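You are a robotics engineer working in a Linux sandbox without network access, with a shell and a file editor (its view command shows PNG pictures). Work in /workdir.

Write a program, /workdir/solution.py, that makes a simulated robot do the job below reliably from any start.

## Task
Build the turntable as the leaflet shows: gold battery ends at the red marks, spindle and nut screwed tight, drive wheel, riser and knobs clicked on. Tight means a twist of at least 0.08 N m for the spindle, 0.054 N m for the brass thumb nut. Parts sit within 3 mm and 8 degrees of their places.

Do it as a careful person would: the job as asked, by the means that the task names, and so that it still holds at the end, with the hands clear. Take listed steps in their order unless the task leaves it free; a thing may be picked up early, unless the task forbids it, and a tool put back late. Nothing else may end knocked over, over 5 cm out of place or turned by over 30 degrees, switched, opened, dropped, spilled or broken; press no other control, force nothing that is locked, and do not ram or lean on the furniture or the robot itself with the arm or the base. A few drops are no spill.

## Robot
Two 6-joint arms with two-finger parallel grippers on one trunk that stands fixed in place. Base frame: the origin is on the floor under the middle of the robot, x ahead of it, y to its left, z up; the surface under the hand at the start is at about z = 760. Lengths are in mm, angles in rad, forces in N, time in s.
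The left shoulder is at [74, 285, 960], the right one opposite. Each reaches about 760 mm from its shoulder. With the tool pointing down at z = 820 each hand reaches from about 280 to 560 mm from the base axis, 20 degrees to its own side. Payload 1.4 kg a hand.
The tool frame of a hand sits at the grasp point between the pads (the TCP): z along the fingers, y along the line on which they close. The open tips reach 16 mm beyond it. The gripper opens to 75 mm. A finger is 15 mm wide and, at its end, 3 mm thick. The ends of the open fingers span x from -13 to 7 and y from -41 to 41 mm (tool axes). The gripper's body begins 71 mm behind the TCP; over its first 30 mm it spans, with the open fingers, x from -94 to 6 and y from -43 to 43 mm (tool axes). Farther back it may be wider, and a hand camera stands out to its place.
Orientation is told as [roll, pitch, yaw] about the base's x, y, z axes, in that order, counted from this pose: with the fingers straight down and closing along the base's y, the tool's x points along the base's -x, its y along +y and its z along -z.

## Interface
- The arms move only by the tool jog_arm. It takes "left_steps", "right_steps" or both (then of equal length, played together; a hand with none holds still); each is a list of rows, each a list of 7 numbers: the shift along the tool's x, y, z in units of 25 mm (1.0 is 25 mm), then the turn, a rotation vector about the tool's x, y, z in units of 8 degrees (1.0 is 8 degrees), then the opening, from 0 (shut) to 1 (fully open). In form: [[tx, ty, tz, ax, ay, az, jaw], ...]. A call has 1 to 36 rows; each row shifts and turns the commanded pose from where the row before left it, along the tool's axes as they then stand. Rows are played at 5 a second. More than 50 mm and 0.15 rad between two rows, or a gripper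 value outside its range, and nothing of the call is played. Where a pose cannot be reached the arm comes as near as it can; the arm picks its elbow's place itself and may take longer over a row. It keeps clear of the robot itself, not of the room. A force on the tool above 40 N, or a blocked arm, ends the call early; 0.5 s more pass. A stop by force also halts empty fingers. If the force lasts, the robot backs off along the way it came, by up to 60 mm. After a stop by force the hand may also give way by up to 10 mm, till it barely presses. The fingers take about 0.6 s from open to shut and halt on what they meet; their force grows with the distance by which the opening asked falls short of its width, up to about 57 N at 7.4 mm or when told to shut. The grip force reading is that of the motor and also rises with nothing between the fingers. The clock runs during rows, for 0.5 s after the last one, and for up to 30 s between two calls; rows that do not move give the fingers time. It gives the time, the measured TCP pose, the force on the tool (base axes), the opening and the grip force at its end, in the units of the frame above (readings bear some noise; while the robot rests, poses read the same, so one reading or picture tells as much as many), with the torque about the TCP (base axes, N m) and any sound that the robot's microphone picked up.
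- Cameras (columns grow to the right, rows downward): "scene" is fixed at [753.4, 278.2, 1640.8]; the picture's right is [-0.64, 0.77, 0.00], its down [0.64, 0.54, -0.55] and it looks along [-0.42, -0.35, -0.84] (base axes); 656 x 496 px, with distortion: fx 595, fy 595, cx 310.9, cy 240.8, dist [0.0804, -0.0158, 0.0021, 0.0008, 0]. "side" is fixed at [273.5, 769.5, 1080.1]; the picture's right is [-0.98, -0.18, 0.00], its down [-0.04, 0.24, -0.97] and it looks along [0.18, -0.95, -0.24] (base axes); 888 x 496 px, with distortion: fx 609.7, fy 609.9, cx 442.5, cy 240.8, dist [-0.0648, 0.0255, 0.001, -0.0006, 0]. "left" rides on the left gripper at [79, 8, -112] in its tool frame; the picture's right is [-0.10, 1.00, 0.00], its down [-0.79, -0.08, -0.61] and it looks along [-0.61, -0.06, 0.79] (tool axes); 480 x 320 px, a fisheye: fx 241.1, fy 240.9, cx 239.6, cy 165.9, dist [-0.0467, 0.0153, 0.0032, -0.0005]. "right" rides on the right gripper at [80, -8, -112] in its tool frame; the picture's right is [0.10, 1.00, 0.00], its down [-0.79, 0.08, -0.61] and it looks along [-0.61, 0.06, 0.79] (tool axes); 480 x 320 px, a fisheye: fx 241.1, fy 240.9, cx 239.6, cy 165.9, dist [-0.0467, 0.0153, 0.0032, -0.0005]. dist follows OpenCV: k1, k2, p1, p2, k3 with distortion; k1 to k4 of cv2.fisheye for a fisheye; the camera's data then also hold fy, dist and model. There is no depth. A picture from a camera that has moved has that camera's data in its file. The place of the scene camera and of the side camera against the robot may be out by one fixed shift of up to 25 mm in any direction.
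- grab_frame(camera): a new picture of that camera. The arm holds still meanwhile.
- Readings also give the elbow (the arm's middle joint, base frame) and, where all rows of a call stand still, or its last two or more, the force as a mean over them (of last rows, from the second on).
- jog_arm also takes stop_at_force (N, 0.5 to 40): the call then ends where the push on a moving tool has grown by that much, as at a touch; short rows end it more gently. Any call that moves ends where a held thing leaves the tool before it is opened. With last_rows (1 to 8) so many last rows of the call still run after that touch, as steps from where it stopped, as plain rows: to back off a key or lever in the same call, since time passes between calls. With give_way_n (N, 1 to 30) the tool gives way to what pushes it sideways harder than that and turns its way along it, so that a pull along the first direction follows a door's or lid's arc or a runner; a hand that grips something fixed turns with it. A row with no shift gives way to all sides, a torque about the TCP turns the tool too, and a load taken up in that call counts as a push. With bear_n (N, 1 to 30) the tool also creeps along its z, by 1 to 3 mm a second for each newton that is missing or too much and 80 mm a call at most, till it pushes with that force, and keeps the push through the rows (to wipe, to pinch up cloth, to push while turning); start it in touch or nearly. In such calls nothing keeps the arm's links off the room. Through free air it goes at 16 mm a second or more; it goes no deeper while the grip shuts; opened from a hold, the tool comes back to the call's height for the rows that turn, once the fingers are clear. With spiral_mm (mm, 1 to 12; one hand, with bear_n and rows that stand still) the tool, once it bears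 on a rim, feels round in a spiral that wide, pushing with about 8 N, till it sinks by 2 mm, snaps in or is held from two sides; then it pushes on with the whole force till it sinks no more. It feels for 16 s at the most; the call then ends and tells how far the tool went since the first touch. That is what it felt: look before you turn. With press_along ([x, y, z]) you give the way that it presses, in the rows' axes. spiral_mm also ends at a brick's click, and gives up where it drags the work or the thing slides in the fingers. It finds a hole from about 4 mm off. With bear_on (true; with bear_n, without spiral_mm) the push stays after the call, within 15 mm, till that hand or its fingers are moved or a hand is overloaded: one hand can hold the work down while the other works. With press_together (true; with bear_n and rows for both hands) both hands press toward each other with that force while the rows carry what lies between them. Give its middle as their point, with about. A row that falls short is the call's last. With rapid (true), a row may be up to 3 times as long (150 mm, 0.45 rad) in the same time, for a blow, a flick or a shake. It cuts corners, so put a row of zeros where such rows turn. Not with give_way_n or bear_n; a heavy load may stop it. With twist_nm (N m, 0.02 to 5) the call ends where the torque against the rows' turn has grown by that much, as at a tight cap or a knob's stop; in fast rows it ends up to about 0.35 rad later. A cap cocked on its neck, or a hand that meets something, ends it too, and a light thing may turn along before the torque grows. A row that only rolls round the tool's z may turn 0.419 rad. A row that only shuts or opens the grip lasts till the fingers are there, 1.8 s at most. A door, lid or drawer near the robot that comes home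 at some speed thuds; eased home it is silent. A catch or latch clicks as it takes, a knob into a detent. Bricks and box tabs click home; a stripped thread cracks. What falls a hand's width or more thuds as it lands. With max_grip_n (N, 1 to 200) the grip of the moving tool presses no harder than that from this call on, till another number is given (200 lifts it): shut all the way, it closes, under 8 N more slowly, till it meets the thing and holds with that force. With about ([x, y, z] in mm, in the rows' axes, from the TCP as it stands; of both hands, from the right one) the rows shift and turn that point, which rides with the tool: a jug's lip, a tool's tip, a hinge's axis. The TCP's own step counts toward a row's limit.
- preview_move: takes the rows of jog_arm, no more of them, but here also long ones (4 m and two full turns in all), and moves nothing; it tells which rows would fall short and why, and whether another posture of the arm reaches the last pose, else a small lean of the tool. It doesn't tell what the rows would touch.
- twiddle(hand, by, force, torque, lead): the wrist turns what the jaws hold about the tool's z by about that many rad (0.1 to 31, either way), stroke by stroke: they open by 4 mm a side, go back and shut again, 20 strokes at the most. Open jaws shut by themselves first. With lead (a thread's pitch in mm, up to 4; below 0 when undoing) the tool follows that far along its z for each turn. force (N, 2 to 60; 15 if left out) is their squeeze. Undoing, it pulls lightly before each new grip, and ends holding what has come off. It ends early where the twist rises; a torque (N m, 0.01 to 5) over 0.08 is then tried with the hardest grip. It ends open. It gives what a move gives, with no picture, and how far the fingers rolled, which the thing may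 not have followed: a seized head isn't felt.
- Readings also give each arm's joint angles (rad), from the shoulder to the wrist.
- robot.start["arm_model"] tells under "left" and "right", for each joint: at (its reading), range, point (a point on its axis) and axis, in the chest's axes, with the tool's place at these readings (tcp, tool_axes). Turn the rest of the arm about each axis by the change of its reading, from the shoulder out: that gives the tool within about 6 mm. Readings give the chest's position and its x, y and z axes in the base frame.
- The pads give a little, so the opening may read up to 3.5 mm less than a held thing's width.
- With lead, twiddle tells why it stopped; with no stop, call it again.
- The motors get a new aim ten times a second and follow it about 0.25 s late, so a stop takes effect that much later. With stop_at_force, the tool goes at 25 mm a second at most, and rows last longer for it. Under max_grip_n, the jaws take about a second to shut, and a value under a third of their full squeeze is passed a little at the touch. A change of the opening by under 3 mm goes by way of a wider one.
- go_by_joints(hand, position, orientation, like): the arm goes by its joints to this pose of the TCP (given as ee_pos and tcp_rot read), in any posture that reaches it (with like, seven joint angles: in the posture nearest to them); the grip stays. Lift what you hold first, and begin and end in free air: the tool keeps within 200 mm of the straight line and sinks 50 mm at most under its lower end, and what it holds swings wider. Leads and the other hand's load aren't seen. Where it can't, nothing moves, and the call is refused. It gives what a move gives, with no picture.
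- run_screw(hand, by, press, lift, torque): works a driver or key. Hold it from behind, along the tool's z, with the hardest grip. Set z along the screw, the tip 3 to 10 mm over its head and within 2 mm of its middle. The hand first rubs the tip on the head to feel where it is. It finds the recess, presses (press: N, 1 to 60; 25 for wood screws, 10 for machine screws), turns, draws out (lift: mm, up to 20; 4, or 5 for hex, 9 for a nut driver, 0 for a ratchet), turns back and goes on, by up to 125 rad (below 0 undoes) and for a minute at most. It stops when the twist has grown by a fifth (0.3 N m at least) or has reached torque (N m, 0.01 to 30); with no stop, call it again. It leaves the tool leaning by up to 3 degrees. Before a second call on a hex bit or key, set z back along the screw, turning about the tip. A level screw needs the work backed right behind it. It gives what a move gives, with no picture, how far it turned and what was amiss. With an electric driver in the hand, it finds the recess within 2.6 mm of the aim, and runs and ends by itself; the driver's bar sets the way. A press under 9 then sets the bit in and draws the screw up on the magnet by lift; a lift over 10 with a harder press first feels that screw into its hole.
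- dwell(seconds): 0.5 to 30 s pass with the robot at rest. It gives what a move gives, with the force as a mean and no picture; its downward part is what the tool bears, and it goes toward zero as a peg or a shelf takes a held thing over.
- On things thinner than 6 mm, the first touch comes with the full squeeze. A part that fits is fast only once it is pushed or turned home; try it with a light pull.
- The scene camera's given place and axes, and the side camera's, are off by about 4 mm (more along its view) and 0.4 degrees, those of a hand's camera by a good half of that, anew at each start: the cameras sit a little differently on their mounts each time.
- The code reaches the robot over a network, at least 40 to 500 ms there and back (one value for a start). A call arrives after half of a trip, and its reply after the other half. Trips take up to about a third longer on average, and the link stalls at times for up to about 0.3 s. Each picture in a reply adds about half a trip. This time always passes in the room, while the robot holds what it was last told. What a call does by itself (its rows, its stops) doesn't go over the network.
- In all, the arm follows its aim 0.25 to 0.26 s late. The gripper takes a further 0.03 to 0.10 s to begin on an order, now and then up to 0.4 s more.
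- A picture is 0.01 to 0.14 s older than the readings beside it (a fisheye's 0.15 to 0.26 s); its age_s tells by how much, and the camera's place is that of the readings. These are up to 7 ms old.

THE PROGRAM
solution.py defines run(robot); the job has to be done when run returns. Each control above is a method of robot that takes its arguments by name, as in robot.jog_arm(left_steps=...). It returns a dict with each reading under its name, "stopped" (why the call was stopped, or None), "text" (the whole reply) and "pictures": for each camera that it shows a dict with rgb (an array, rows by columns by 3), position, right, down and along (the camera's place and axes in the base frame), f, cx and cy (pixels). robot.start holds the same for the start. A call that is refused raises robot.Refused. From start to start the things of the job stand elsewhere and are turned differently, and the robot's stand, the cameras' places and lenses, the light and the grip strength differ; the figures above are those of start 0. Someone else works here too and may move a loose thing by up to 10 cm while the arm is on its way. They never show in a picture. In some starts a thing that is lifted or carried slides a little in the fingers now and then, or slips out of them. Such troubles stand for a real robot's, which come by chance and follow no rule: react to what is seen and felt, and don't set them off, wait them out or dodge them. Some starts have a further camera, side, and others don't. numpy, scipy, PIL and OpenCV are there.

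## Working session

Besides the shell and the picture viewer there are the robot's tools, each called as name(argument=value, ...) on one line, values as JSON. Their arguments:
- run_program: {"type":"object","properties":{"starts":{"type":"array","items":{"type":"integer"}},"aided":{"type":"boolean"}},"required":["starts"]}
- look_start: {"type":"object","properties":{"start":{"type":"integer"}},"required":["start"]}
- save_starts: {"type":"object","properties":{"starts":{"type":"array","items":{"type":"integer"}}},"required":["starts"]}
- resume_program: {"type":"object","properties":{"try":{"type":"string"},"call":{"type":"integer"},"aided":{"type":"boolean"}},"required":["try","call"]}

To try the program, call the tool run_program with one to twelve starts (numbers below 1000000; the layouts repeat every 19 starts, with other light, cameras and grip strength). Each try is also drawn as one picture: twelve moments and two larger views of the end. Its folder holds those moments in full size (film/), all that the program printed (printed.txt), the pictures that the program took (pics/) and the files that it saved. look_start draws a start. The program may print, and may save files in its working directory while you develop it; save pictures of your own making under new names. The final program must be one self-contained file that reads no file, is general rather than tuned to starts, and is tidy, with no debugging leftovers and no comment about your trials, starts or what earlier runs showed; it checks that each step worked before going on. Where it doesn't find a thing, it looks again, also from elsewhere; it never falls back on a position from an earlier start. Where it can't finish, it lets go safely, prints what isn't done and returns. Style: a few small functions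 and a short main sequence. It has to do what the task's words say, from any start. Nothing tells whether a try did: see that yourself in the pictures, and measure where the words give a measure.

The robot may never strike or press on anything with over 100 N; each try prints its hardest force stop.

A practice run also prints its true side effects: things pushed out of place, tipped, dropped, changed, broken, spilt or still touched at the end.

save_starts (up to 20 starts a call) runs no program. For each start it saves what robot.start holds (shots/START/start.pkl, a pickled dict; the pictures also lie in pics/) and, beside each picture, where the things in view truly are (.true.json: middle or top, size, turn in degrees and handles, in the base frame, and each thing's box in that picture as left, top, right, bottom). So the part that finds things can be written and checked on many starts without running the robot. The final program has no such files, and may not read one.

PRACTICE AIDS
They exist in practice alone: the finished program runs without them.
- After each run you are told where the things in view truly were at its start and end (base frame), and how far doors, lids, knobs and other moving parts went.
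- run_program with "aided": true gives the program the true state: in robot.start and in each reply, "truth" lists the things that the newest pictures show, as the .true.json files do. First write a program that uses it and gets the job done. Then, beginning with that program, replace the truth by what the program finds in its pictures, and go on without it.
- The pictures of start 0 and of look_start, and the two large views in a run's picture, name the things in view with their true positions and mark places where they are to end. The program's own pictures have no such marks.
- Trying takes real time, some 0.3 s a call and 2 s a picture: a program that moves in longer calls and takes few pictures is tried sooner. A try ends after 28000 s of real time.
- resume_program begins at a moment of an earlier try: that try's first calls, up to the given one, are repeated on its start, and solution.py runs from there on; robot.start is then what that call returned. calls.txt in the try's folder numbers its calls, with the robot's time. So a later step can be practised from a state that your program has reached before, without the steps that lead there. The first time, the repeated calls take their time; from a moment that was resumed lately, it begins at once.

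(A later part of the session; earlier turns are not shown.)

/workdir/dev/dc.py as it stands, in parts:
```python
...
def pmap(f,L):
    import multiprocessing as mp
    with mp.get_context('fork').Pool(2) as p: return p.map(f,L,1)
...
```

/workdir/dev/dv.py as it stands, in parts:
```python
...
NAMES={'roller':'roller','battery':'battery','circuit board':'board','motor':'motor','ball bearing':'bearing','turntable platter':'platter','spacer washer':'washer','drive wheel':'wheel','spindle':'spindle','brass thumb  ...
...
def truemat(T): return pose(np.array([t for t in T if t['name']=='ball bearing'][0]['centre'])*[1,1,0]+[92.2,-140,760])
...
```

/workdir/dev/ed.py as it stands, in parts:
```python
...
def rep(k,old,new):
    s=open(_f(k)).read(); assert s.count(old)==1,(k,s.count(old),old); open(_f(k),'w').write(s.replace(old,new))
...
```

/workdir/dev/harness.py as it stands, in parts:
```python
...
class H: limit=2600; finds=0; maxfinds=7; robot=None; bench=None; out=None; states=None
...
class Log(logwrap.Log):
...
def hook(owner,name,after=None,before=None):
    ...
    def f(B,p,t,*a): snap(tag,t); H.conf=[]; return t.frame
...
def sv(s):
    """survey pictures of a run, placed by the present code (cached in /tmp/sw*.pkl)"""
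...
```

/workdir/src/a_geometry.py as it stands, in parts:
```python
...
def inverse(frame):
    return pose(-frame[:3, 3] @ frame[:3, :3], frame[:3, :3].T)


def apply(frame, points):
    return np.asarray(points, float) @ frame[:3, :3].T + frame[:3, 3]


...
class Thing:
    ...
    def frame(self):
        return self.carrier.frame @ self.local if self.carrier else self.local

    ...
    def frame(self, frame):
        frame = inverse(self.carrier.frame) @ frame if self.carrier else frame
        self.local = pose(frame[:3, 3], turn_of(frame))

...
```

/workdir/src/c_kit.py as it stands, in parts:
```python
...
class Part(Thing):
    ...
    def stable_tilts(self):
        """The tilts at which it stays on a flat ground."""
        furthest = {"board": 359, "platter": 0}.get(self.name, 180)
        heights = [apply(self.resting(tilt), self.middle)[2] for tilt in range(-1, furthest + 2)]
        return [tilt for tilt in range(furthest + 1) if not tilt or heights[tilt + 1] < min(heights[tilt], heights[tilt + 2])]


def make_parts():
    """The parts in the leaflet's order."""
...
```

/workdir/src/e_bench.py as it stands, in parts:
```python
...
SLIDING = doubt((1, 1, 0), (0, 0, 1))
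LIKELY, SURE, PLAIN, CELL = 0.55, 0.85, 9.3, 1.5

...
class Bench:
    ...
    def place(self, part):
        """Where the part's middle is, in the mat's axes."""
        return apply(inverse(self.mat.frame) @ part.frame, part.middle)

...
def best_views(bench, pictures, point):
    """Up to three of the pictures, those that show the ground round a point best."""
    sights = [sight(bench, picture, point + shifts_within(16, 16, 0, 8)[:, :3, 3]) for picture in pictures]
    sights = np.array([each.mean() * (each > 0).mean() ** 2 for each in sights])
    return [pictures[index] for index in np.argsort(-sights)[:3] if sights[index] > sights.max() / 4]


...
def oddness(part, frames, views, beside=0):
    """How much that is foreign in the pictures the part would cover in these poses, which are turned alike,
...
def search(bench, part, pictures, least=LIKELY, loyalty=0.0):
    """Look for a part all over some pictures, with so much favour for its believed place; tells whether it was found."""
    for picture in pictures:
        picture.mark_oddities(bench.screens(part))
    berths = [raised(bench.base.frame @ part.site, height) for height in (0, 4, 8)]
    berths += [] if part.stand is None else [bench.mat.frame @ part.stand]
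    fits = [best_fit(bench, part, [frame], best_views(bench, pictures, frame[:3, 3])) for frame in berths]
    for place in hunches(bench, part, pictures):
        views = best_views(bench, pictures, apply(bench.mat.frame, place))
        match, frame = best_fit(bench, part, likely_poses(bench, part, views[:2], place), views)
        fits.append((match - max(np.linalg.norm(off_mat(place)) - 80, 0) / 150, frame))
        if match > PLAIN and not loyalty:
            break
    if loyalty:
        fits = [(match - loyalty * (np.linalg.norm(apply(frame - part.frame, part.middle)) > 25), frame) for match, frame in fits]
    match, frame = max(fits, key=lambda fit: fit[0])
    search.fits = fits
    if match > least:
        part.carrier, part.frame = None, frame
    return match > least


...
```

```bash
cd /workdir && cat dev/harness.py dev/dc.py dev/t88.py dev/ed.py dev/build.py; cat solution.py
```

```text
"""dev only: logging hooks, state snapshots"""
import os
for k in('OMP_NUM_THREADS','OPENBLAS_NUM_THREADS'): os.environ[k]='1'
from dv import *
import logwrap,traceback
import g_work,f_plan,e_bench,d_arm
from g_work import *
cv2.setNumThreads(1)
class Over(BaseException): pass
class H: limit=2600; finds=0; maxfinds=7; robot=None; bench=None; out=None; states=None
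def say(*a):
    t=' '.join(x.name if isinstance(x,Thing) else '%.2f'%x if isinstance(x,(float,np.floating)) else np.array2string(x,precision=1,suppress_small=True,separator=',').replace(' ','') if isinstance(x,np.ndarray) else str(x) for x in a)
    print('#%d'%getattr(H.robot,'n',0),t,file=H.out,flush=True)
g_work.note=say
ARM=('error','doubt','aim','seen_at','opening','mount','told_mount','mount_twists','joints','gap')
def dump(B):
    car=[None,B.mat,B.base,*B.arms]
    return dict(arms=[{k:getattr(a,k) for k in ARM} for a in B.arms],
      things=[(t.local,car.index(t.carrier),getattr(t,'attitude',None)) for t in(B.mat,B.base,B.room,*B.parts)])
def restore(B,S):
    car=[None,B.mat,B.base,*B.arms]
    for a,d in zip(B.arms,S['arms']): a.__dict__.update(pickle.loads(pickle.dumps(d)))
    for t,(l,c,at) in zip((B.mat,B.base,B.room,*B.parts),S['things']): t.local,t.carrier,t.attitude=l,car[c],at
def snap(tag,part=None):
    if H.states: pickle.dump((H.robot.n,tag,part and H.bench.parts.index(part),dump(H.bench)),H.states); H.states.flush()
def states(run):
    out=[]
    with open(rundir(run)+'/states.pkl','rb') as f:
        while True:
            try: out.append(pickle.load(f))
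            except EOFError: return out
def rundir(run): return run if os.path.isdir(run) else glob.glob('/workdir/runs/*'+run)[0]
def deg(t): return t*[1,1,1,57.3,57.3,57.3]
class Log(logwrap.Log):
    def __getattr__(s,name):
        fn=getattr(s._r,name)
        def call(**k):
            if s.__dict__.get('t',0)>H.limit or H.finds>H.maxfinds: raise Over
            s.n+=1
            try: r=fn(**k)
            except Exception as e: pickle.dump(('refused',k,{}),s.f); say('  REFUSED',name,str(e)[:150]); raise
            s.t=r.get('t',getattr(s,'t',0)) if 't' in r else s.__dict__.get('t',0)
            slim=dict(r)
            if 'pictures' in r: slim['pictures']={c:{**p,'rgb':cv2.imencode('.png',np.asarray(p['rgb']))[1]} for c,p in r['pictures'].items()}
            pickle.dump((name,k,slim),s.f); s.f.flush()
            if r.get('truth'): s.truth=r['truth']
            ex={a:b for a,b in r.items() if a not in logwrap.STD}
            if ex: say('  !',*(('%s: %s'%x).replace('; the commanded pose is now the measured one','').replace(', approached as far as the arm can','') for x in ex.items()))
            return r
        return call
def unpack(r): return {**r,'pictures':{c:{**p,'rgb':cv2.imdecode(p['rgb'],1)} for c,p in r['pictures'].items()}}
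def hook(owner,name,after=None,before=None):
    fn=getattr(owner,name)
    def w(*a,**k):
        x=before(*a) if before else None
        try: r=fn(*a,**k)
        except Mishap as m:
            if not hasattr(m,'said'): m.said=1; say('  MISHAP in',name,m)
            raise
        if after: after(x,r,*a)
        return r
    setattr(owner,name,w)
    for m in(g_work,f_plan,e_bench,sys.modules[__name__]):
        if getattr(m,name,None) is fn: setattr(m,name,w)
def _init(x,r,B,*a): H.bench=B
hook(Bench,'__init__',_init)
def _al(x,r,e,*a): H.edges=e
hook(Edges,'align',_al)
def _base(B): F=inverse(B.mat.frame)@B.base.frame; return np.r_[F[:2,3]-(16.6,0),np.degrees(turn_of(F)[2])]
hook(Bench,'look',lambda x,r,B,a:say('  look',a.side[0],H.edges.share(),len(H.edges.owner),deg(twist_between(x[1],a.frame)),'base',_base(B)),lambda B,a:(snap('look'+a.side[0]),a.frame))
def _conf(x,r,*a): H.conf.append(r)
H.conf=[]
hook(e_bench,'confirm',_conf)
def _pre(tag):
    def f(B,p,t,*a): snap(tag,t); H.conf=[]; return t.frame
    return f
hook(e_bench,'spot',lambda x,r,B,p,t,re:say('  spot' if r else '  NOSPOT',t,*[c[0] for c in H.conf],len(H.edges.owner),deg(twist_between(x,t.frame))[[0,1,5]]),_pre('spot'))
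hook(e_bench,'spot_in_hand',lambda x,r,B,p,t:say('  inhand' if np.allclose(x,t.frame,atol=1e-3) else '  SLID',*[c[0] for c in H.conf],len(H.edges.owner),deg(twist_between(x,H.conf[-1][1])),t.carrier.gap),_pre('inhand'))
def _srch(x,r,B,t,P,*_):
    m=sorted([c[0] for c in H.conf])[::-1]; c=[c[0] for c in H.conf if r and np.allclose(c[1],t.frame,atol=1e-3)]
    say('SEARCH',t,len(P),*((c[0],B.place(t),'tilt %.0f'%np.degrees(np.arccos(t.frame[2,2].clip(-1,1))),'ENTERED'*int(B.entered(t))) if r else ('NONE',*m[:1])),'cpu %.1f'%(time.process_time()-x))
hook(e_bench,'search',_srch,lambda B,t,P,*_:(snap('search',t),H.conf.clear(),time.process_time())[2])
hook(g_work,'looks_bare',lambda x,r,*a:r or say('  NOT BARE'))
hook(Arm,'settle',lambda x,r,a,f,p,*_:say('  settle',H.robot.n-x,apply(a.frame,p)-apply(f,p)),lambda *a:H.robot.n)
hook(Arm,'shut',lambda x,r,a,f:say('  shut',a.gap,a.reply[a.side+'_finger_force'],deg(twist_between(x,a.frame))),lambda a,f:a.frame)
hook(Arm,'press',lambda x,r,a,f:say('  press',f,deg(twist_between(x,a.frame))),lambda a,f:a.frame)
hook(f_plan,'plan_leg',lambda x,r,B,p:say('PLAN',p,B.parts.index(p),r[0].side,ang(p.frame@r[1]),r[2],ang(r[2].frame@r[3]@r[1]),'t=%.0f'%H.robot.t),lambda B,p:snap('plan',p))
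def _find(B,t): H.finds+=1; snap('find',t); say('FIND',t,'t=%.0f'%H.robot.t)
hook(g_work,'find',None,_find)
for n in('carry','fit','assemble','let_go','grasp','insert','screw','push_home','set_down','peer','find_kit'): hook(g_work,n)
def go(robot,fn=None):
    robot=begin(robot)
    try: (fn or g_work.run)(robot)
    except Over: print('dev limit')
    except Exception: traceback.print_exc(file=sys.stdout)
    say('END t=%.0f cpu %.0f'%(robot.t,time.process_time())); print('finds',H.finds,'cpu %.0f'%time.process_time())
def mk(robot,M=np.eye(4)): return Bench([Arm(robot,s) for s in('left','right')],M)
def begin(robot):
    H.robot=Log(robot); H.robot.t=0; H.out=open('notes.txt','w'); H.states=open('states.pkl','wb'); return H.robot
def track(run,nd=12):
    """per call: (n, name, side, aim, joints, reply, kwargs)"""
    L=load(rundir(run)); out=[]
    class R: start=L[0][2]
    A={s:Arm(R,s) for s in('left','right')}; cmd={s:forward(a.joints) for s,a in A.items()}
    for n,(name,k,r) in enumerate(L):
        if name=='go_by_joints':
            s=k['hand']; cmd[s]=pose(k['position']-A[s].shoulder,Rotation.from_euler('xyz',k['orientation']).as_matrix())@DOWN; A[s].note(r); q=A[s].joints
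        elif name=='jog_arm':
            s='left' if 'left_steps' in k else 'right'
            for row in np.round(k[s+"_steps"],nd): cmd[s]=cmd[s]@pose(np.array(row[:3])*25,np.radians(row[3:6])*8)
            A[s].note(r); q=A[s].joints
        elif name=='grab_frame' and k['camera'] in A:
            s=k['camera']; q=backward(pose(-A[s].shoulder)@Picture(unpack(r)['pictures'][s]).told@inverse(A[s].told_mount))
        else: out.append((n,name,None,None,None,r,k)); continue
        out.append((n,name,s,backward(cmd[s]),q,r,k))
    return out
def show(run,a,b):
    T=track(run)
    for i in range(a,b+1):
        n,name,s,aim,q,r,k=T[i]
        if s: print(n,name[:4],'%.2f'%r.get('t',0),'aim-q',np.degrees(aim-q),'dq',np.degrees(q-T[i-1][4]),np.round(r.get(s+'_mean force',r.get(s+'_wrist_force',0)),1),r.get(s+'_wrist_torque',''))
class Replay:
    def __init__(s,run):
        s.L=load(rundir(run)); s.S=states(run); s.start=s.L[0][2]; s.n=0; H.robot=s; H.out=sys.stdout; s.B=mk(s)
    def grab_frame(s,camera): return unpack(s.L[s.n][2])
    def at(s,n):
        """redo the look of call n; returns arm, picture"""
        st=[x for x in s.S if x[0]==n-1 and x[1].startswith('look')][-1]; restore(s.B,st[3]); s.n=n; a=s.B.arms[st[1][-1]=='r']
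        try: return a,s.B.look(a)
        except Mishap: restore(s.B,st[3]); return a,a.picture()[0]
    def after(s,n): return [(x[1],s.B.parts[x[2]]) for x in s.S if x[0]==n and x[1] in('spot','inhand')]
def tag(im,t): im=np.ascontiguousarray(im); cv2.putText(im,str(t),(4,16),0,.55,(255,255,0),1); return im
def rectify(p,F,u,v,ur,vr,o=(0,0,0),sc=12,gain=1.6):
    """view of the plane o+a*u+b*v of frame F with a 5 mm grid"""
    a,b=np.meshgrid(np.arange(*ur,1/sc),np.arange(vr[1],vr[0],-1/sc))
    im=(p.sample(p.pixels(apply(F,np.add(o,a[...,None]*u+b[...,None]*v))),p.rgb)*gain).clip(0,255).astype(np.uint8)
    for x in range(-100,100,5):
        for y in range(-100,100,5): cv2.circle(im,(round((x-ur[0])*sc),round((vr[1]-y)*sc)),2 if x==0 or y==0 else 1,(255,0,0) if x==0 or y==0 else (255,255,255),-1)
    return im

def first(run):
    with open(rundir(run)+'/log.pkl','rb') as f: return pickle.load(f)[2]
def resume(robot,run,n):
    """bench as it was after call n of an earlier run"""
    robot=begin(robot); now=robot.start; robot.start=first(run); robot.n=n; B=mk(robot)
    restore(B,[x for x in states(run) if x[0]==n][-1][3]); H.M=truemat(shot(int(run.split('start')[1])%19)[1])
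    for a in B.arms:
        if a.side+'_joint angles' in now: a.reply=now
    robot.f=open('log.pkl','wb'); pickle.dump(('start',{},robot.start),robot.f)
    for i in range(n): pickle.dump(('skip',{},{}),robot.f)
    return robot,B
def album(run):
    """bench with all looks of a run redone"""
    R=Replay(run); H.out=open(os.devnull,'w'); P=[R.at(x[0]+1)[1] for x in R.S if x[1].startswith('look')]; H.out=sys.stdout
    return R.B,P,shot(int(run.split('start')[1])%19)[1]
def resurvey(run,quiet=True):
    """redo the looks of a survey run with the present code"""
    R=Replay(run); B=R.B; S=[x for x in R.S if x[1].startswith('look')]; M=S[0][3]['things'][0][0]; B.__init__(mk(R).arms,M); P=[]; info=[]
    if quiet: H.out=open(os.devnull,'w')
    for n,k,_,st in S:
        i=k[-1]=='r'; a=B.arms[i]; R.n=n+1
        for key in('aim','joints','gap','opening'): setattr(a,key,st['arms'][i][key])
        t=time.time()
        try: P.append(B.look(a)); e=Edges(P[-1],B.things()); e.align({P[-1]:0*SLIDING},(2,)); info.append('%s%.0f/%.0f'%(k[-1],100*e.share(B.mat,60),100*e.share(B.base,60))+'*'*(time.time()-t>.8)+('(%.1f)'%abs(_base(B)).max() if abs(_base(B)).max()>1 else ''))
        except Mishap: info.append('FAIL')
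    H.out=sys.stdout
    return B,P,shot(int(run.split('start')[1])%19)[1],info
class Cases:
    def __init__(s,f='/tmp/cases.pkl'):
        s.C=pickle.load(open(f,'rb')); s.start=first(s.C[0][0]); s.B=mk(s); H.out=open(os.devnull,'w'); H.robot=s
    def get(s,c):
        restore(s.B,c[2]); p=Picture(list(unpack(c[3])['pictures'].values())[0]); p.frame=c[4]; p.blind=np.unpackbits(c[5]).reshape(320,480); return p,s.B.parts[c[6]]
def sv(s):
    """survey pictures of a run, placed by the present code (cached in /tmp/sw*.pkl)"""
    run=s if 'start' in str(s) else '016_start%s'%s; f='/tmp/sw_%s.pkl'%run
    if not os.path.exists(f):
        import lb; last=[x[0] for x in states(run) if x[1]=='search'][:1]+[99]; O,B=lb.redo(run,last[0]+1,True); O=[o for o in O if 'fail' not in o]
        O=[O[i] for i in(0,1,2,3,5,7,8,9,10,12,13)] if run.startswith('016') else O[2:]; L=load(rundir(run))
        pickle.dump((dump(B),[(L[o['n']][2],o['p'].frame,o['p'].blind) for o in O]),open(f,'wb'))
    st,D=pickle.load(open(f,'rb'))
    class R: start=first(run)
    B=mk(R); restore(B,st); B.obstacles(); Q=[]
    for r,F,bl in D: Q.append(Picture(list(unpack(r)['pictures'].values())[0])); Q[-1].frame,Q[-1].blind=F,bl
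    H.out=open(os.devnull,'w')
    return B,Q,shot(int(run.split('start')[1])%19)[1]
def mosaic(B,P):
    y,x=np.meshgrid(np.arange(-480,481),np.arange(-215,151)); pts=apply(B.mat.frame,np.stack([x,y,0*x+14],-1))
    W=np.array([sight(B,p,pts.reshape(-1,3)).reshape(x.shape) for p in P]); I=np.array([p.sample(p.pixels(pts)) for p in P])
    return (np.take_along_axis(I,W.argmax(0)[None,...,None],0)[0]*(W.max(0)>.02)[...,None]).clip(0,255).astype(np.uint8)
def startno(): return int(os.getcwd().split('start')[-1].split('_')[0])
def with_drops(robot,drops,parts=range(17)):
    """the job, with these parts let fall once on their way"""
    rng=np.random.default_rng(startno()); drops=list(drops); H.drop=None; jog=robot.__getattr__('jog_arm')
    def pre(B,a,F):
        for p in B.loads(a):
            if B.parts.index(p) in drops: drops.remove(B.parts.index(p)); H.drop=p
    hook(f_plan,'travel',None,pre)
    def jog_arm(**k):
        if not H.drop: return jog(**k)
        key=[x for x in k if 'steps' in x][0]; rows=k[key]; i=int(rng.integers(0,len(rows))); rows=(rows+[[0]*7]*3)[:i+3]
        rows[i:]=[r[:6]+[(H.drop.width+4)/75] for r in rows[i:]]; p,H.drop=H.drop,None
        jog(**{key:rows},max_grip_n=200); r=dict(jog(**{key:[[0]*7]})); r['stopped']='dev drop'
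        say('DROP',p,i,len(k[key]),np.array(r[key.split('_')[0]+'_ee_pos'])); return r
    robot.jog_arm=jog_arm
    B=find_kit(robot); take_stock(B); H.maxfinds=5
    for i in parts:
        H.finds=0
        try: fit(B,B.parts[i])
        except (Mishap,Over) as m:
            say('GAVE UP',B.parts[i],m); print('gave up',i); H.finds=0; p=B.parts[i]; p.carrier=None
            if i in(9,11): break
    make_way(B)
def true_part(B,part,T):
    """(middle in bench axes, tilt, yaw) of a part from the aid"""
    M=B.mat.frame@inverse(truemat(shot(startno()%19)[1])); others=[apply(p.frame,p.middle) for p in B.parts if p is not part and p.name==part.name and p.local is not None]
    C=[(apply(M,t['centre']),t['tilt'],t['yaw']) for t in T if NAMES.get(t['name'])==part.name]
    C=[c for c in C if all(np.linalg.norm(c[0]-o)>6 for o in others)]
    return C[0] if C else None
def fit_truth(B,part,t,P):
    c,tilt,_=t; V=best_views(B,P,c); F=[pose(c)@spin(Z,a)@spin(Y,tilt)@spin(Z,b)@pose(-part.middle) for a in range(0,360,10) for b in (range(0,360,15) if part.name=='board' else [0])]
    S=[sum(Edges(v,[Thing('',part.solids,f)],B.screens(part)).scores(shifts_within(1,1,0,1),1).max() for v in V[:2]) for f in F]
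    return max((confirm(B,part,F[i],V,doubt(.5,2)) for i in np.argsort(S)[-4:]),key=lambda x:x[0])
def base_drops(robot,drops,parts=range(11),helped=True):
    """parts are let fall over the base; with helped they are found by the aid"""
    rng=np.random.default_rng(startno()); drops=list(drops); ins=g_work.insert; tf=open('truth.pkl','wb')
    def things(): T=robot.truth; return T['things'] if isinstance(T,dict) else T
    def insert(B,a,p,seat):
        if B.parts.index(p) not in drops: return ins(B,a,p,seat)
        drops.remove(B.parts.index(p))
        for _ in range(50):
            r,an=85*rng.random()**.5,rng.random()*6.283; s=seat.copy(); s[:2,3]=r*np.cos(an),r*np.sin(an); T=over(B,raised(B.base.frame@s@inverse(p.local),rng.uniform(10,35)+20*(p.name=='spindle')))
            if effort(a,T)<15: break
        travel(B,a,T); a.open(a.gap+8); a.play([a.joints]*4); say('DROP',p,s[:2,3]); H.finds=0; raise Mishap('dev drop')
    def find(B,p):
        H.finds+=1; last=B.place(p)*(1,1,0)+20*Z; n0=robot.n; P=[]; t=None
        for pl in [last,last,*(last+AROUND[::2])]:
            P+=views(B,[pl]); t=true_part(B,p,things()) or t
        if t is None: robot.grab_frame(camera='scene'); t=true_part(B,p,things())
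        expect(t,'not in truth'); P+=views(B,[apply(inverse(B.mat.frame),t[0])]*2,75); t=true_part(B,p,things()) or t
        snap('case',p); m,F=fit_truth(B,p,t,P); p.carrier,p.frame=None,F
        pickle.dump((n0,robot.n,B.parts.index(p),t,F),tf); tf.flush(); say('CASE',p,apply(inverse(B.base.frame),t[0]),'tilt',t[1],m)
    def told(x,r,B,p): t=true_part(B,p,things()); t and say('TRUTH',p,apply(p.frame,p.middle)-t[0],'tilt',t[1]); pickle.dump((x,robot.n,B.parts.index(p),t,p.frame),tf); tf.flush()
    g_work.insert=insert
    if helped: g_work.find=find
    else: hook(g_work,'find',told,lambda *a:robot.n)
    B=find_kit(robot); take_stock(B); H.maxfinds=4
    for i in parts:
        H.finds=0
        try: fit(B,B.parts[i])
        except (Mishap,Over) as m:
            say('GAVE UP',B.parts[i],m); print('gave up',i); H.finds=0; p=B.parts[i]; p.carrier=None
            if i in(9,11) or robot.t>H.limit: break
    make_way(B)
"""drop cases"""
from harness import *
H.out=open(os.devnull,'w')
def pic(x):
    p=Picture(list(unpack(x[0])['pictures'].values())[0]); p.frame=x[1]; p.blind=np.unpackbits(x[2]).reshape(320,480); return p
def allcases(): return [c for f in sorted(glob.glob('/tmp/dc_*.pkl')) for c in pickle.load(open(f,'rb'))]
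_B={}
def case(c):
    run,n,i,st,P,t,F=c
    if run not in _B:
        class R: start=first(run); n=0
        _B[run]=mk(R); H.robot=R
    B=_B[run]; restore(B,st); B.obstacles(); return B,B.parts[i],[pic(x) for x in P],F
def crop(p,c,things,others,half=34,sc=3):
    u=np.clip(p.pixels(c).round().astype(int),half,(480-half,320-half)); box=(u[0]-half,u[1]-half,u[0]+half,u[1]+half)
    if things: return overlay(p,things,sc,box,others)
    return cv2.resize(p.rgb[box[1]:box[3],box[0]:box[2]],None,fx=sc,fy=sc,interpolation=cv2.INTER_CUBIC).clip(0,255).astype(np.uint8)
def err(part,F,G):
    c=F[:3,2]@G[:3,2]; c=abs(c) if part.name in('roller','washer','bearing','knob','wheel') else c
    return np.linalg.norm(apply(F,part.middle)-apply(G,part.middle)),np.degrees(np.arccos(np.clip(c,-1,1)))
def pmap(f,L):
    import multiprocessing as mp
    with mp.get_context('fork').Pool(2) as p: return p.map(f,L,1)
if __name__=='__main__':
    ims=[]
    for k,c in enumerate(allcases()):
        B,part,P,F=case(c); m=apply(F,part.middle)
        if part.name in('roller','battery'): continue
        ims+=[tag(crop(P[-2],m,[],[]),'%d %s %d'%(k,part.name,c[5][1])),crop(P[-1],m,[Thing('',part.solids,F)],B.screens(part))]
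    sheet(ims,10)
"""search benchmark on drop cases"""
from dc import *
C=allcases()
def one(k):
    c=C[k]; s='%2d %-7s %3d'%(k,make_parts()[c[2]].name,c[5][1]); oks=[]; ms=[]
    for j,sl in enumerate((slice(0,-2),slice(-2,None))):
        B,part,P,F=case(c); P=P[sl]; t=time.process_time(); ok=search(B,part,P,-9); t=time.process_time()-t
        fits=search.fits; m=max(f[0] for f in fits); ph=max([f[0] for f in fits if err(part,f[1],F)[0]>25]+[0]); e=err(part,part.frame,F); V=best_views(B,P,apply(F,part.middle))
        oks.append(e[0]<3.5 and e[1]<13); ms.append((m,ph)); s+=' | %s %.2f true %.2f+%.2f ph %.2f %3.0f %3.0f %2.0fs'%('ok' if oks[-1] else '--',m,confirm(B,part,F,V,doubt(.5,1))[0],oddness(part,F[None],V,.3)[0],ph,*e,t)
    return s,oks,ms
R=pmap(one,[int(a) for a in sys.argv[1:]] or range(len(C)))
for s,o,m in R:
    if not all(o) or len(R)<10 or np.min(m,0)[0]<1 or np.max(m,0)[1]>.8: print(s)
print(np.sum([r[1] for r in R],0),len(R))
"""tiny edit helpers"""
import glob
def _f(k): return glob.glob('/workdir/src/%s_*.py'%k)[0] if len(k)==1 else '/workdir/'+k
def rep(k,old,new):
    s=open(_f(k)).read(); assert s.count(old)==1,(k,s.count(old),old); open(_f(k),'w').write(s.replace(old,new))
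def fn(k,name,new):
    """replace a whole def/class by name"""
    import ast
    s=open(_f(k)).read(); N=[n for n in ast.walk(ast.parse(s)) if isinstance(n,(ast.FunctionDef,ast.ClassDef)) and n.name==name]; assert len(N)==1,(name,len(N))
    L=s.split('\n'); n=N[0]; a=min([n.lineno]+[d.lineno for d in n.decorator_list])-1; b=n.end_lineno
    if not new.strip():
        while b<len(L) and not L[b].strip(): b+=1
    L[a:b]=new.strip('\n').split('\n') if new.strip() else []; open(_f(k),'w').write('\n'.join(L))
"""concatenate src into one tidy file"""
import glob,re,ast,sys
HEAD='''"""Builds the turntable kit with two arms.

The mat, the base and the parts are modelled as simple solids, whose edges are fitted to the hand cameras'
pictures. That finds the things and corrects the arms' readings. Each part is then taken to its site in the
leaflet's order, pushed or screwed home and checked; after a mishap it is looked for and fitted anew.
Lengths are in mm, forces in N and poses are 4x4 matrices.
"""
'''
out=HEAD
for f in sorted(glob.glob('/workdir/src/[a-g]_*.py')):
    s=open(f).read()
    s=re.sub(r'^from [a-g]_\w+ import \*\n','',s,flags=re.M)
    s=re.sub(r'\n\ndef note\(\*what\):\n    pass\n','',s)
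    s=re.sub(r'^ +note\(.*\)\n','',s,flags=re.M)
    out+=s
out=out.replace('for attempt in range','for _ in range')
tree=ast.parse(out)
names=[n.id for n in ast.walk(tree) if isinstance(n,ast.Name) and isinstance(n.ctx,ast.Load)]+[n.attr for n in ast.walk(tree) if isinstance(n,ast.Attribute) and isinstance(n.ctx,ast.Load)]
for n in ast.walk(tree):
    if isinstance(n,(ast.FunctionDef,ast.ClassDef)) and n.name not in names and n.name not in('run','__init__'): print('unused def',n.name)
    if isinstance(n,ast.Attribute) and isinstance(n.ctx,ast.Store) and n.attr not in names: print('unused attr',n.attr)
    if isinstance(n,ast.FunctionDef):
        loads={m.id for m in ast.walk(n) if isinstance(m,ast.Name) and isinstance(m.ctx,ast.Load)}
        for m in ast.walk(n):
            k=m.id if isinstance(m,ast.Name) and isinstance(m.ctx,ast.Store) else m.arg if isinstance(m,ast.arg) else None
            if k and k not in loads and k not in('_','self'): print('unused',k,'in',n.name)
for n in tree.body:
    if isinstance(n,ast.Assign):
        for m in ast.walk(n):
            if isinstance(m,ast.Name) and isinstance(m.ctx,ast.Store) and m.id not in names: print('unused const',m.id)
L=out.split('\n'); print(len(L),'lines, longest',max(map(len,L)))
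open(sys.argv[1] if len(sys.argv)>1 else '/workdir/solution.py','w').write(out)
import sys; sys.path.insert(0,'/workdir/dev')
from harness import *
def run(robot):
    n=startno()
    if n<1000: go(robot)
    else: H.limit=2800; go(robot,lambda r:base_drops(r,[3,4,5,7,7,7,8,8,9,9,10,10]+[6]*(n%2==0),helped=n<4000))
```

```bash
cd /workdir && cat dev/dv.py dev/t54.py dev/t52.py dev/lb.py dev/t85.py; ls /tmp/*.pkl; ls runs | tail -60 | tr '\n' ' '; df -h /workdir | tail -1
```

```text
"""dev helpers"""
import sys; sys.path[:0]=['/workdir/src','/workdir/dev']
import pickle,json,glob,time
from c_kit import *
from model0 import overlay,sheet
from logwrap import load
np.set_printoptions(precision=2,suppress=True,linewidth=190)
NAMES={'roller':'roller','battery':'battery','circuit board':'board','motor':'motor','ball bearing':'bearing','turntable platter':'platter','spacer washer':'washer','drive wheel':'wheel','spindle':'spindle','brass thumb nut':'nut','display riser':'riser','control knob':'knob'}
def shot(s):
    st=pickle.load(open(f'/workdir/shots/{s}/start.pkl','rb')); T={}
    for f in glob.glob(f'/workdir/shots/{s}/pics/*.true.json'):
        for t in json.load(open(f))['things']: T[t['name'],tuple(t['centre'])]=t
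    return st,list(T.values())
def truemat(T): return pose(np.array([t for t in T if t['name']=='ball bearing'][0]['centre'])*[1,1,0]+[92.2,-140,760])
def from_truth(B,T,M=None):
    """place loose parts from truth (dev)"""
    M=truemat(T) if M is None else M
    for t in T:
        n=NAMES[t['name']]; p=[p for p in B.parts if p.name==n][0]
        if p.stand is not None: continue
        c=np.array(t['centre'])-M[:3,3]
        p.frame=B.grounds(p,c[None])[0]@(np.eye(4) if t['tilt']<30 else spin(Z,t['yaw'])@[a for a in p.attitudes(360) if abs(a[2,2])<.3][0])
def ang(F):
    """tilt from down, yaw of -x axis"""
    return round(np.degrees(np.arccos(-F[2,2].clip(-1,1)))*(1 if F[2,0]<=0 else -1)), round(np.degrees(np.arctan2(-F[0,1],F[1,1])))
from harness import *
from multiprocessing import Pool
def one(s):
    B,P,T=sv(s); M=truemat(T); out=[]; t0=time.time()
    for least in(SURE,LIKELY):
      for p in sorted([p for p in B.parts if p.local is None],key=lambda p:-p.width):
        if not search(B,p,P,least):
            if least==LIKELY: out.append(p.name+' NONE %.2f'%max(c[0] for c in H.conf))
            continue
        tr=[np.array(t['centre'])-M[:3,3] for t in T if NAMES[t['name']]==p.name][0]
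        c=[c[0] for c in H.conf if np.allclose(c[1],p.frame,atol=1e-3)][0]; o=max([c[0] for c in H.conf if np.linalg.norm((c[1]-p.frame)[:2,3])>p.size+8]+[0])
        out.append('%s %.0f o%.0f e%.0f%s'%(p.name[:3],100*c,100*o,np.linalg.norm(B.place(p)-tr),'' if p.frame[2,2]>.9999 else ' T%.0f'%np.degrees(np.arccos(p.frame[2,2]))))
    return '%s %.0fs %s'%(s[-2:],time.time()-t0,'; '.join(out))
with Pool(2) as P: print('\n'.join(P.map(one,sys.argv[1:] or '1 3 5 7 8 12 13 14 16 17 017_start19 017_start26 017_start35'.split(),1)))
from harness import *
import collections
from multiprocessing import Pool
K=Cases(); B=K.B; D=collections.defaultdict(list)
def one(c):
    p,t=K.get(c); f=t.frame; out=[]
    if c[7]!='inhand':
        spot(B,p,t,6); out.append(('site' if t.carrier is B.base else c[7],max(x[0] for x in H.conf)))
        t.frame=pose((25,20,0))@f; spot(B,p,t,12); out.append(('xfar',-max(x[0] for x in H.conf)))
    else:
        spot_in_hand(B,p,t); out+=[('hand',H.conf[0][0]),('xgain',H.conf[0][0]-H.conf[1][0])]
        t.frame=raised(f,3); spot_in_hand(B,p,t); out+=[('gain3',H.conf[1][0]-H.conf[0][0]),('xerr3',-np.linalg.norm(twist_between(f,H.conf[1][1])*[1,1,1,15,15,15]))]
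    return [((t.name,k),(v,c[0][9:],c[1])) for k,v in out]
with Pool(2) as P:
    for k,v in sum(P.map(one,K.C),[]): D[k].append(v)
for name in dict.fromkeys(p.name for p in B.parts):
    print('%-8s'%name,*['%s %.0f/%.0f@%s:%d'%(k,100*abs(sorted(v)[len(v)//2][0]),100*abs(min(v)[0]),*min(v)[1:]) for (n,k),v in sorted(D.items()) if n==name])
"""look benchmark: redo all looks of runs in sequence with the present code"""
from harness import *
from multiprocessing import Pool
def redo(run,last=10**9,keep=False):
    R=Replay(run); H.out=open(os.devnull,'w'); B=R.B; S=[x for x in R.S if x[1].startswith('look') and x[0]+1<min(len(R.L),last)]
    B.__init__(mk(R).arms,S[0][3]['things'][0][0]); O=[]; car=[None,B.mat,B.base,*B.arms]
    T=shot(int(run.split('start')[1])%19)[1]; M=truemat(T)
    for n,k,_,st in S:
        i=k[-1]=='r'; a=B.arms[i]; R.n=n+1
        for key in('aim','joints','gap','opening'): setattr(a,key,st['arms'][i][key])
        for t,(l,c,at) in zip(B.parts,st['things'][3:]): t.local,t.carrier=l,car[c]
        F=a.frame
        try: p=B.look(a)
        except Mishap: O.append(dict(n=n+1,fail=1)); continue
        O.append(dict(n=n+1,i=i,q=a.joints,F=a.frame,inn=twist_between(F,a.frame),ne=len(H.edges.owner),share=H.edges.share(),base=_base(B),at=apply(inverse(B.mat.frame),a.frame[:3,3]),p=p if keep else None))
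    for o in O:
        if 'fail' not in o:
            a=B.arms[o['i']]; e=a.error.copy(); e[6:12]=0; o['res']=twist_between(a.tool(o['q'],e),o['F'])
    return (O,B) if keep else O
from harness import _base
def report(run,O,verbose):
    G=[o for o in O if 'fail' not in o]; res=deg(np.array([o['res'] for o in G[2:]])); inn=deg(np.array([o['inn'] for o in G[2:]]))
    print(run,len(O),'fail',len(O)-len(G),'res',np.sqrt((res**2).mean(0)),'max %.1f'%np.linalg.norm(res[:,:3],axis=1).max(),'inn',np.sqrt((inn**2).mean(0))[:3],'share %.2f %.2f'%(np.mean([o['share'] for o in G]),min(o['share'] for o in G)),'base',np.std([o['base'] for o in G[:14]],0))
    for o in G[2:]:
        if verbose and np.linalg.norm(o['res'][:3])>verbose: print('   ',o['n'],'lr'[o['i']],o['at'].round(),ang(o['F']),o['ne'],'%.2f'%o['share'],deg(o['res']).round(1))
    return res
if __name__=='__main__':
    runs=sys.argv[2:] or ['017_start19','017_start26','017_start35']+['016_start%d'%s for s in(1,3,5,7,8,12,13,14,16,17)]
    with Pool(2) as P: A=[report(r,O,float(sys.argv[1])) for r,O in zip(runs,P.map(redo,runs,1))]
    print('ALL',np.sqrt((np.vstack(A)**2).mean(0)))
"""replan at run:n"""
from harness import *
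for a in sys.argv[1:]:
    run,n=a.split(':'); n=int(n); S=states(run)
    class R: start=first(run); t=0
    R.n=n; H.robot=R; B=mk(R); H.out=sys.stdout
    st=[x for x in S if x[0]==n and x[1]=='plan'][0]; restore(B,st[3]); p=B.parts[st[2]]; t=time.time()
    try:
        arm,hold,target,seat=plan_leg(B,p); c,h,o=roomiest_grip(B,arm,p,hold); print('     ',a,'cost %.1f'%c,'ends' if abs(hold[2,1])>.5 else '','rise %.1f'%np.linalg.norm((h-hold)[:3,3]),'margin',o-p.width_in(hold),'%.1f s'%(time.time()-t))
    except Mishap: print('     ',a,'%.1f s'%(time.time()-t))
/tmp/cand.pkl
/tmp/cases.pkl
/tmp/dc_027_start3002.pkl
/tmp/dc_027_start3003.pkl
/tmp/dc_027_start3013.pkl
/tmp/dc_027_start3015.pkl
/tmp/fix_012_start0.pkl
/tmp/fix_012_start12.pkl
/tmp/fix_012_start2.pkl
/tmp/obs_017_start19.pkl
/tmp/obs_017_start26.pkl
/tmp/obs_017_start35.pkl
/tmp/oth017_start19.pkl
/tmp/oth017_start26.pkl
/tmp/oth017_start35.pkl
/tmp/oth1.pkl
/tmp/oth12.pkl
/tmp/oth13.pkl
/tmp/oth14.pkl
/tmp/oth16.pkl
/tmp/oth17.pkl
/tmp/oth3.pkl
/tmp/oth5.pkl
/tmp/oth7.pkl
/tmp/oth8.pkl
/tmp/sc_021_start33.pkl
/tmp/sc_021_start36.pkl
/tmp/sc_022_start21.pkl
/tmp/sc_022_start32.pkl
/tmp/sc_022_start43.pkl
/tmp/sc_022_start73.pkl
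/tmp/sc_023_start51.pkl
/tmp/sc_023_start52.pkl
/tmp/sc_023_start55.pkl
/tmp/sc_023_start64.pkl
/tmp/sc_024_start1007.pkl
/tmp/sc_024_start1013.pkl
/tmp/sc_024_start1019.pkl
/tmp/sc_024_start50.pkl
/tmp/sc_024_start62.pkl
/tmp/sc_024_start70.pkl
/tmp/sc_024_start92.pkl
/tmp/sc_025_start1027.pkl
/tmp/sc_025_start1035.pkl
/tmp/sc_025_start2004.pkl
/tmp/sc_025_start2013.pkl
/tmp/sc_025_start40.pkl
/tmp/sc_025_start41.pkl
/tmp/sc_025_start42.pkl
/tmp/sc_025_start44.pkl
/tmp/seat_021_start33.pkl
/tmp/seat_021_start36.pkl
/tmp/seat_022_start21.pkl
/tmp/sw_016_start1.pkl
/tmp/sw_016_start12.pkl
/tmp/sw_016_start13.pkl
/tmp/sw_016_start14.pkl
/tmp/sw_016_start16.pkl
/tmp/sw_016_start17.pkl
/tmp/sw_016_start3.pkl
/tmp/sw_016_start5.pkl
/tmp/sw_016_start7.pkl
/tmp/sw_016_start8.pkl
/tmp/sw_017_start19.pkl
/tmp/sw_017_start26.pkl
/tmp/sw_017_start35.pkl
012_start0 012_start12 012_start2 013_start0 014_start0 015_start12 016_start1 016_start12 016_start13 016_start14 016_start16 016_start17 016_start3 016_start5 016_start7 016_start8 017_start19 017_start26 017_start35 018_start38 018_start45 018_start54 019_start54 020_start38 021_start24 021_start31 021_start33 021_start36 022_start21 022_start32 022_start43 022_start73 023_start51 023_start52 023_start55 023_start64 024_start1007 024_start1010 024_start1013 024_start1019 024_start50 024_start62 024_start70 024_start92 025_start1027 025_start1035 025_start2004 025_start2013 025_start40 025_start41 025_start42 025_start44 026_start100 026_start102 026_start111 026_start112 027_start3002 027_start3003 027_start3013 027_start3015 /dev/vda        252G  6.6G   75G   9% /
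```

```bash
cd /workdir/dev && python - <<'E'
from ed import *
rep('e',"    search.fits = fits\n","")
rep('e',"0.55, 0.85, 9.3, 1.5","0.55, 0.85, 1.25, 1.5")
rep('dev/harness.py',"""def _srch(x,r,B,t,P,*_):
    m=sorted([c[0] for c in H.conf])[::-1]; c=[c[0] for c in H.conf if r and np.allclose(c[1],t.frame,atol=1e-3)]""",
"""H.fits=[]
hook(e_bench,'best_fit',lambda x,r,*a:H.fits.append(r))
def _srch(x,r,B,t,P,*_):
    m=sorted([c[0] for c in H.fits])[::-1]; c=[c[0] for c in H.fits if r and np.allclose(c[1],t.frame,atol=1e-3)]+[-1]""")
rep('dev/harness.py',"H.conf.clear(),time.process_time())[2])","H.conf.clear(),H.fits.clear(),time.process_time())[3])")
rep('dev/t88.py',"fits=search.fits","fits=list(H.fits)")
E
cat > t54.py <<'E'
from dc import *
def one(s):
    B,P,T=sv(s); M=truemat(T); out=[]; t0=time.process_time()
    for least in(SURE,LIKELY):
      for p in sorted([p for p in B.parts if p.local is None],key=lambda p:-p.width):
        if not search(B,p,P,least):
            if least==LIKELY: out.append(p.name+' NONE %.2f'%max(c[0] for c in H.fits))
            continue
        tr=[np.array(t['centre'])-M[:3,3] for t in T if NAMES[t['name']]==p.name][0]
        c=[c[0] for c in H.fits if np.allclose(c[1],p.frame,atol=1e-3)][0]; o=max([c[0] for c in H.fits if np.linalg.norm((c[1]-p.frame)[:2,3])>p.size+8]+[0])
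        out.append('%s %.0f o%.0f e%.0f%s'%(p.name[:3],100*c,100*o,np.linalg.norm(B.place(p)-tr),'' if p.frame[2,2]>.9999 else ' T%.0f'%np.degrees(np.arccos(p.frame[2,2]))))
    return '%s %.0fs %s'%(s[-2:],time.process_time()-t0,'; '.join(out))
print('\n'.join(pmap(one,sys.argv[1:] or '1 3 5 7 8 12 13 14 16 17 017_start19 017_start26 017_start35'.split())))
E
python - <<'E'
from dc import *
for p in make_parts(): print(p.name,p.stable_tilts(),round(p.size,1),round(p.bulk,1))
B,P,T=sv('1'); print(search(B,B.parts[7],[]))
E
time python t54.py
```

```text
roller [0, 44, 90, 136, 180] 13.1 11.6
roller [0, 44, 90, 136, 180] 13.1 11.6
roller [0, 44, 90, 136, 180] 13.1 11.6
roller [0, 44, 90, 136, 180] 13.1 11.6
battery [0, 90, 180] 25.1 18.8
battery [0, 90, 180] 25.1 18.8
board [0, 90, 180, 270] 23.6 15.2
motor [0, 91, 138, 180] 17.1 12.6
wheel [0, 90, 180] 15.3 15.3
spindle [0, 99, 180] 30.3 13.5
bearing [0, 90, 180] 11.4 9.7
platter [0] 79.7 78.7
washer [0, 90, 180] 10.0 10.0
nut [0, 90, 180] 13.3 13.3
knob [0, 90, 180] 11.4 11.4
knob [0, 90, 180] 11.4 11.4
riser [0, 90, 180] 30.1 30.1
False
1 48s ris 177 o95 e1; pla 187 o0 e1; whe 190 o0 e0; mot 152 o105 e1; nut 176 o0 e1; spi 129 o38 e0; kno 164 o5 e0; kno 172 o9 e121
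3 59s ris 173 o102 e1; pla 178 o0 e0; whe 191 o0 e0; mot 156 o62 e4 T13; nut 189 o0 e1; spi 112 o63 e0; kno 161 o17 e47; kno 178 o5 e1
5 58s ris 179 o0 e1 T11; pla 185 o0 e0; whe 195 o0 e0; mot 154 o109 e1; nut 200 o0 e1; spi 106 o79 e2 T6; kno 172 o0 e182; kno 184 o0 e1
7 70s ris 173 o90 e1; pla 184 o0 e0; whe 197 o0 e0; mot 171 o37 e1; nut 184 o0 e1; spi 108 o63 e1 T99; kno 182 o6 e0; kno 181 o2 e153
8 60s ris 184 o0 e0 T11; pla 198 o0 e1; whe 192 o0 e0; mot 131 o85 e717; nut 144 o0 e2 T171; spi 120 o63 e0; kno 157 o2 e0; kno 177 o78 e62
12 51s ris 196 o92 e1; pla 197 o0 e0; whe 190 o0 e0; mot 140 o75 e1; nut 198 o0 e0; spi 105 o66 e1; kno 169 o0 e111; kno 143 o0 e1
13 58s ris 184 o77 e1; pla 185 o0 e0; whe 204 o0 e0; mot 159 o32 e1; nut 201 o0 e0; spi 117 o77 e1; kno 168 o0 e169; kno 172 o0 e0
14 82s ris 173 o95 e1; pla 185 o0 e0; whe 201 o0 e0; mot 147 o73 e1; nut 197 o0 e1; spi 118 o74 e0; kno 176 o0 e150; kno 183 o0 e0
16 55s ris 185 o0 e2 T17; pla 191 o0 e0; whe 187 o0 e0; mot 156 o96 e2; nut 206 o0 e0; spi 114 o73 e1; kno 138 o1 e138 T81; kno 182 o0 e1
17 57s ris 185 o0 e1 T11; pla 177 o0 e0; whe 201 o0 e0; mot 143 o86 e1; nut 191 o0 e1; spi 122 o73 e1; kno 153 o1 e0; kno 154 o6 e113
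19 52s ris 188 o0 e1; pla 204 o0 e0; whe 199 o0 e1; mot 134 o107 e1; nut 195 o0 e0; spi 104 o72 e0; kno 177 o8 e0; kno 180 o8 e144
26 44s ris 159 o94 e1; pla 185 o0 e0; whe 191 o0 e0; mot 173 o44 e1; nut 196 o0 e1; spi 100 o75 e1 T99; kno 165 o3 e0; kno 168 o4 e153
35 44s ris 185 o3 e1 T17; pla 198 o0 e0; whe 187 o0 e1; mot 143 o38 e1; nut 198 o0 e0; spi 98 o67 e0; kno 133 o4 e138 T90; kno 168 o3 e1
real	6m22.447s
user	12m16.866s
sys	0m7.603s
```

```bash
cd /workdir/dev && cat > t89.py <<'E'
"""cross ratings on surveys: every loose part on every hunch, nothing else known"""
from dc import *
def one(s):
    B,P,T=sv(s); M=truemat(T); out=[]; t0=time.process_time(); e_bench.PLAIN=9
    TT=[(NAMES[t['name']],np.array(t['centre'])-M[:3,3]) for t in T]
    for i in(16,11): search(B,B.parts[i],P)
    for i in(7,9,13,14):
        p=B.parts[i]; search(B,p,P,9); l=[]
        for m,F in H.fits[3:]:
            c=apply(inverse(B.mat.frame)@F,p.middle); d,n=min((np.linalg.norm(c-x),n) for n,x in TT); V=best_views(B,P,apply(F,p.middle)); o=oddness(p,F[None],V,.3)[0]
            l.append('%s %.0f(%.0f)%s'%(n[:3] if d<25 else '?',100*m,100*o,'' if F[2,2]>.9999 else 'T%.0f'%np.degrees(np.arccos(F[2,2]))))
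        out.append(p.name[:3].upper()+': '+', '.join(l))
    return '%s %.0fs %s'%(s[-2:],time.process_time()-t0,' | '.join(out))
print('\n'.join(pmap(one,sys.argv[1:])))
E
time python t89.py 8 3 5 16
```

```text
8 89s MOT: spi 85(31)T13, nut 131(54), whe 111(55)T172, kno 53(16)T172, ? 52(18)T172 | SPI: spi 119(22), nut 67(24)T6, ? 59(14)T6, kno 55(12)T120, ? 50(9)T10 | NUT: nut 182(63), whe 126(59), spi -9(25) | KNO: kno 157(30), spi 106(46)T17, nut 85(45), whe 88(45), ? 177(39)
3 87s MOT: ? 62(17), mot 156(30)T13, whe 108(49), spi 56(15), kno 62(20) | SPI: ? 54(6)T105, mot 93(27)T168, whe 61(20)T99, spi 110(12), kno 53(11)T6 | NUT: whe 105(43)T94, nut 189(61) | KNO: ? 161(32), kno 178(41), spi 84(18)T129, mot 105(33)T163, whe 87(39)T90
5 77s MOT: ? 78(25)T172, spi 109(47)T172, whe 115(56)T172, mot 154(35), kno 53(16)T36 | SPI: ? 61(21)T115, spi 106(26)T6, ? 58(14)T6, mot 72(5)T6, kno 58(11)T6 | NUT: whe 109(56), nut 200(66), ? -18(33)T17, spi 31(54)T45 | KNO: ? 172(49), spi 130(60)T72, kno 184(45), whe 79(35)T90, mot 108(32)
16 81s MOT: spi 96(32)T172, whe 114(55)T172, mot 156(40), kno 91(24), mot 63(24)T172 | SPI: spi 114(20), ? 68(16)T6, mot 80(8), kno 73(9), mot 78(8) | NUT: whe 132(51)T98, nut 206(60), ? 6(25) | KNO: spi 91(35), kno 182(44), whe 93(42), ? 137(35)T81, mot 119(38)
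real	2m55.424s
user	5m34.386s
sys	0m2.087s
```

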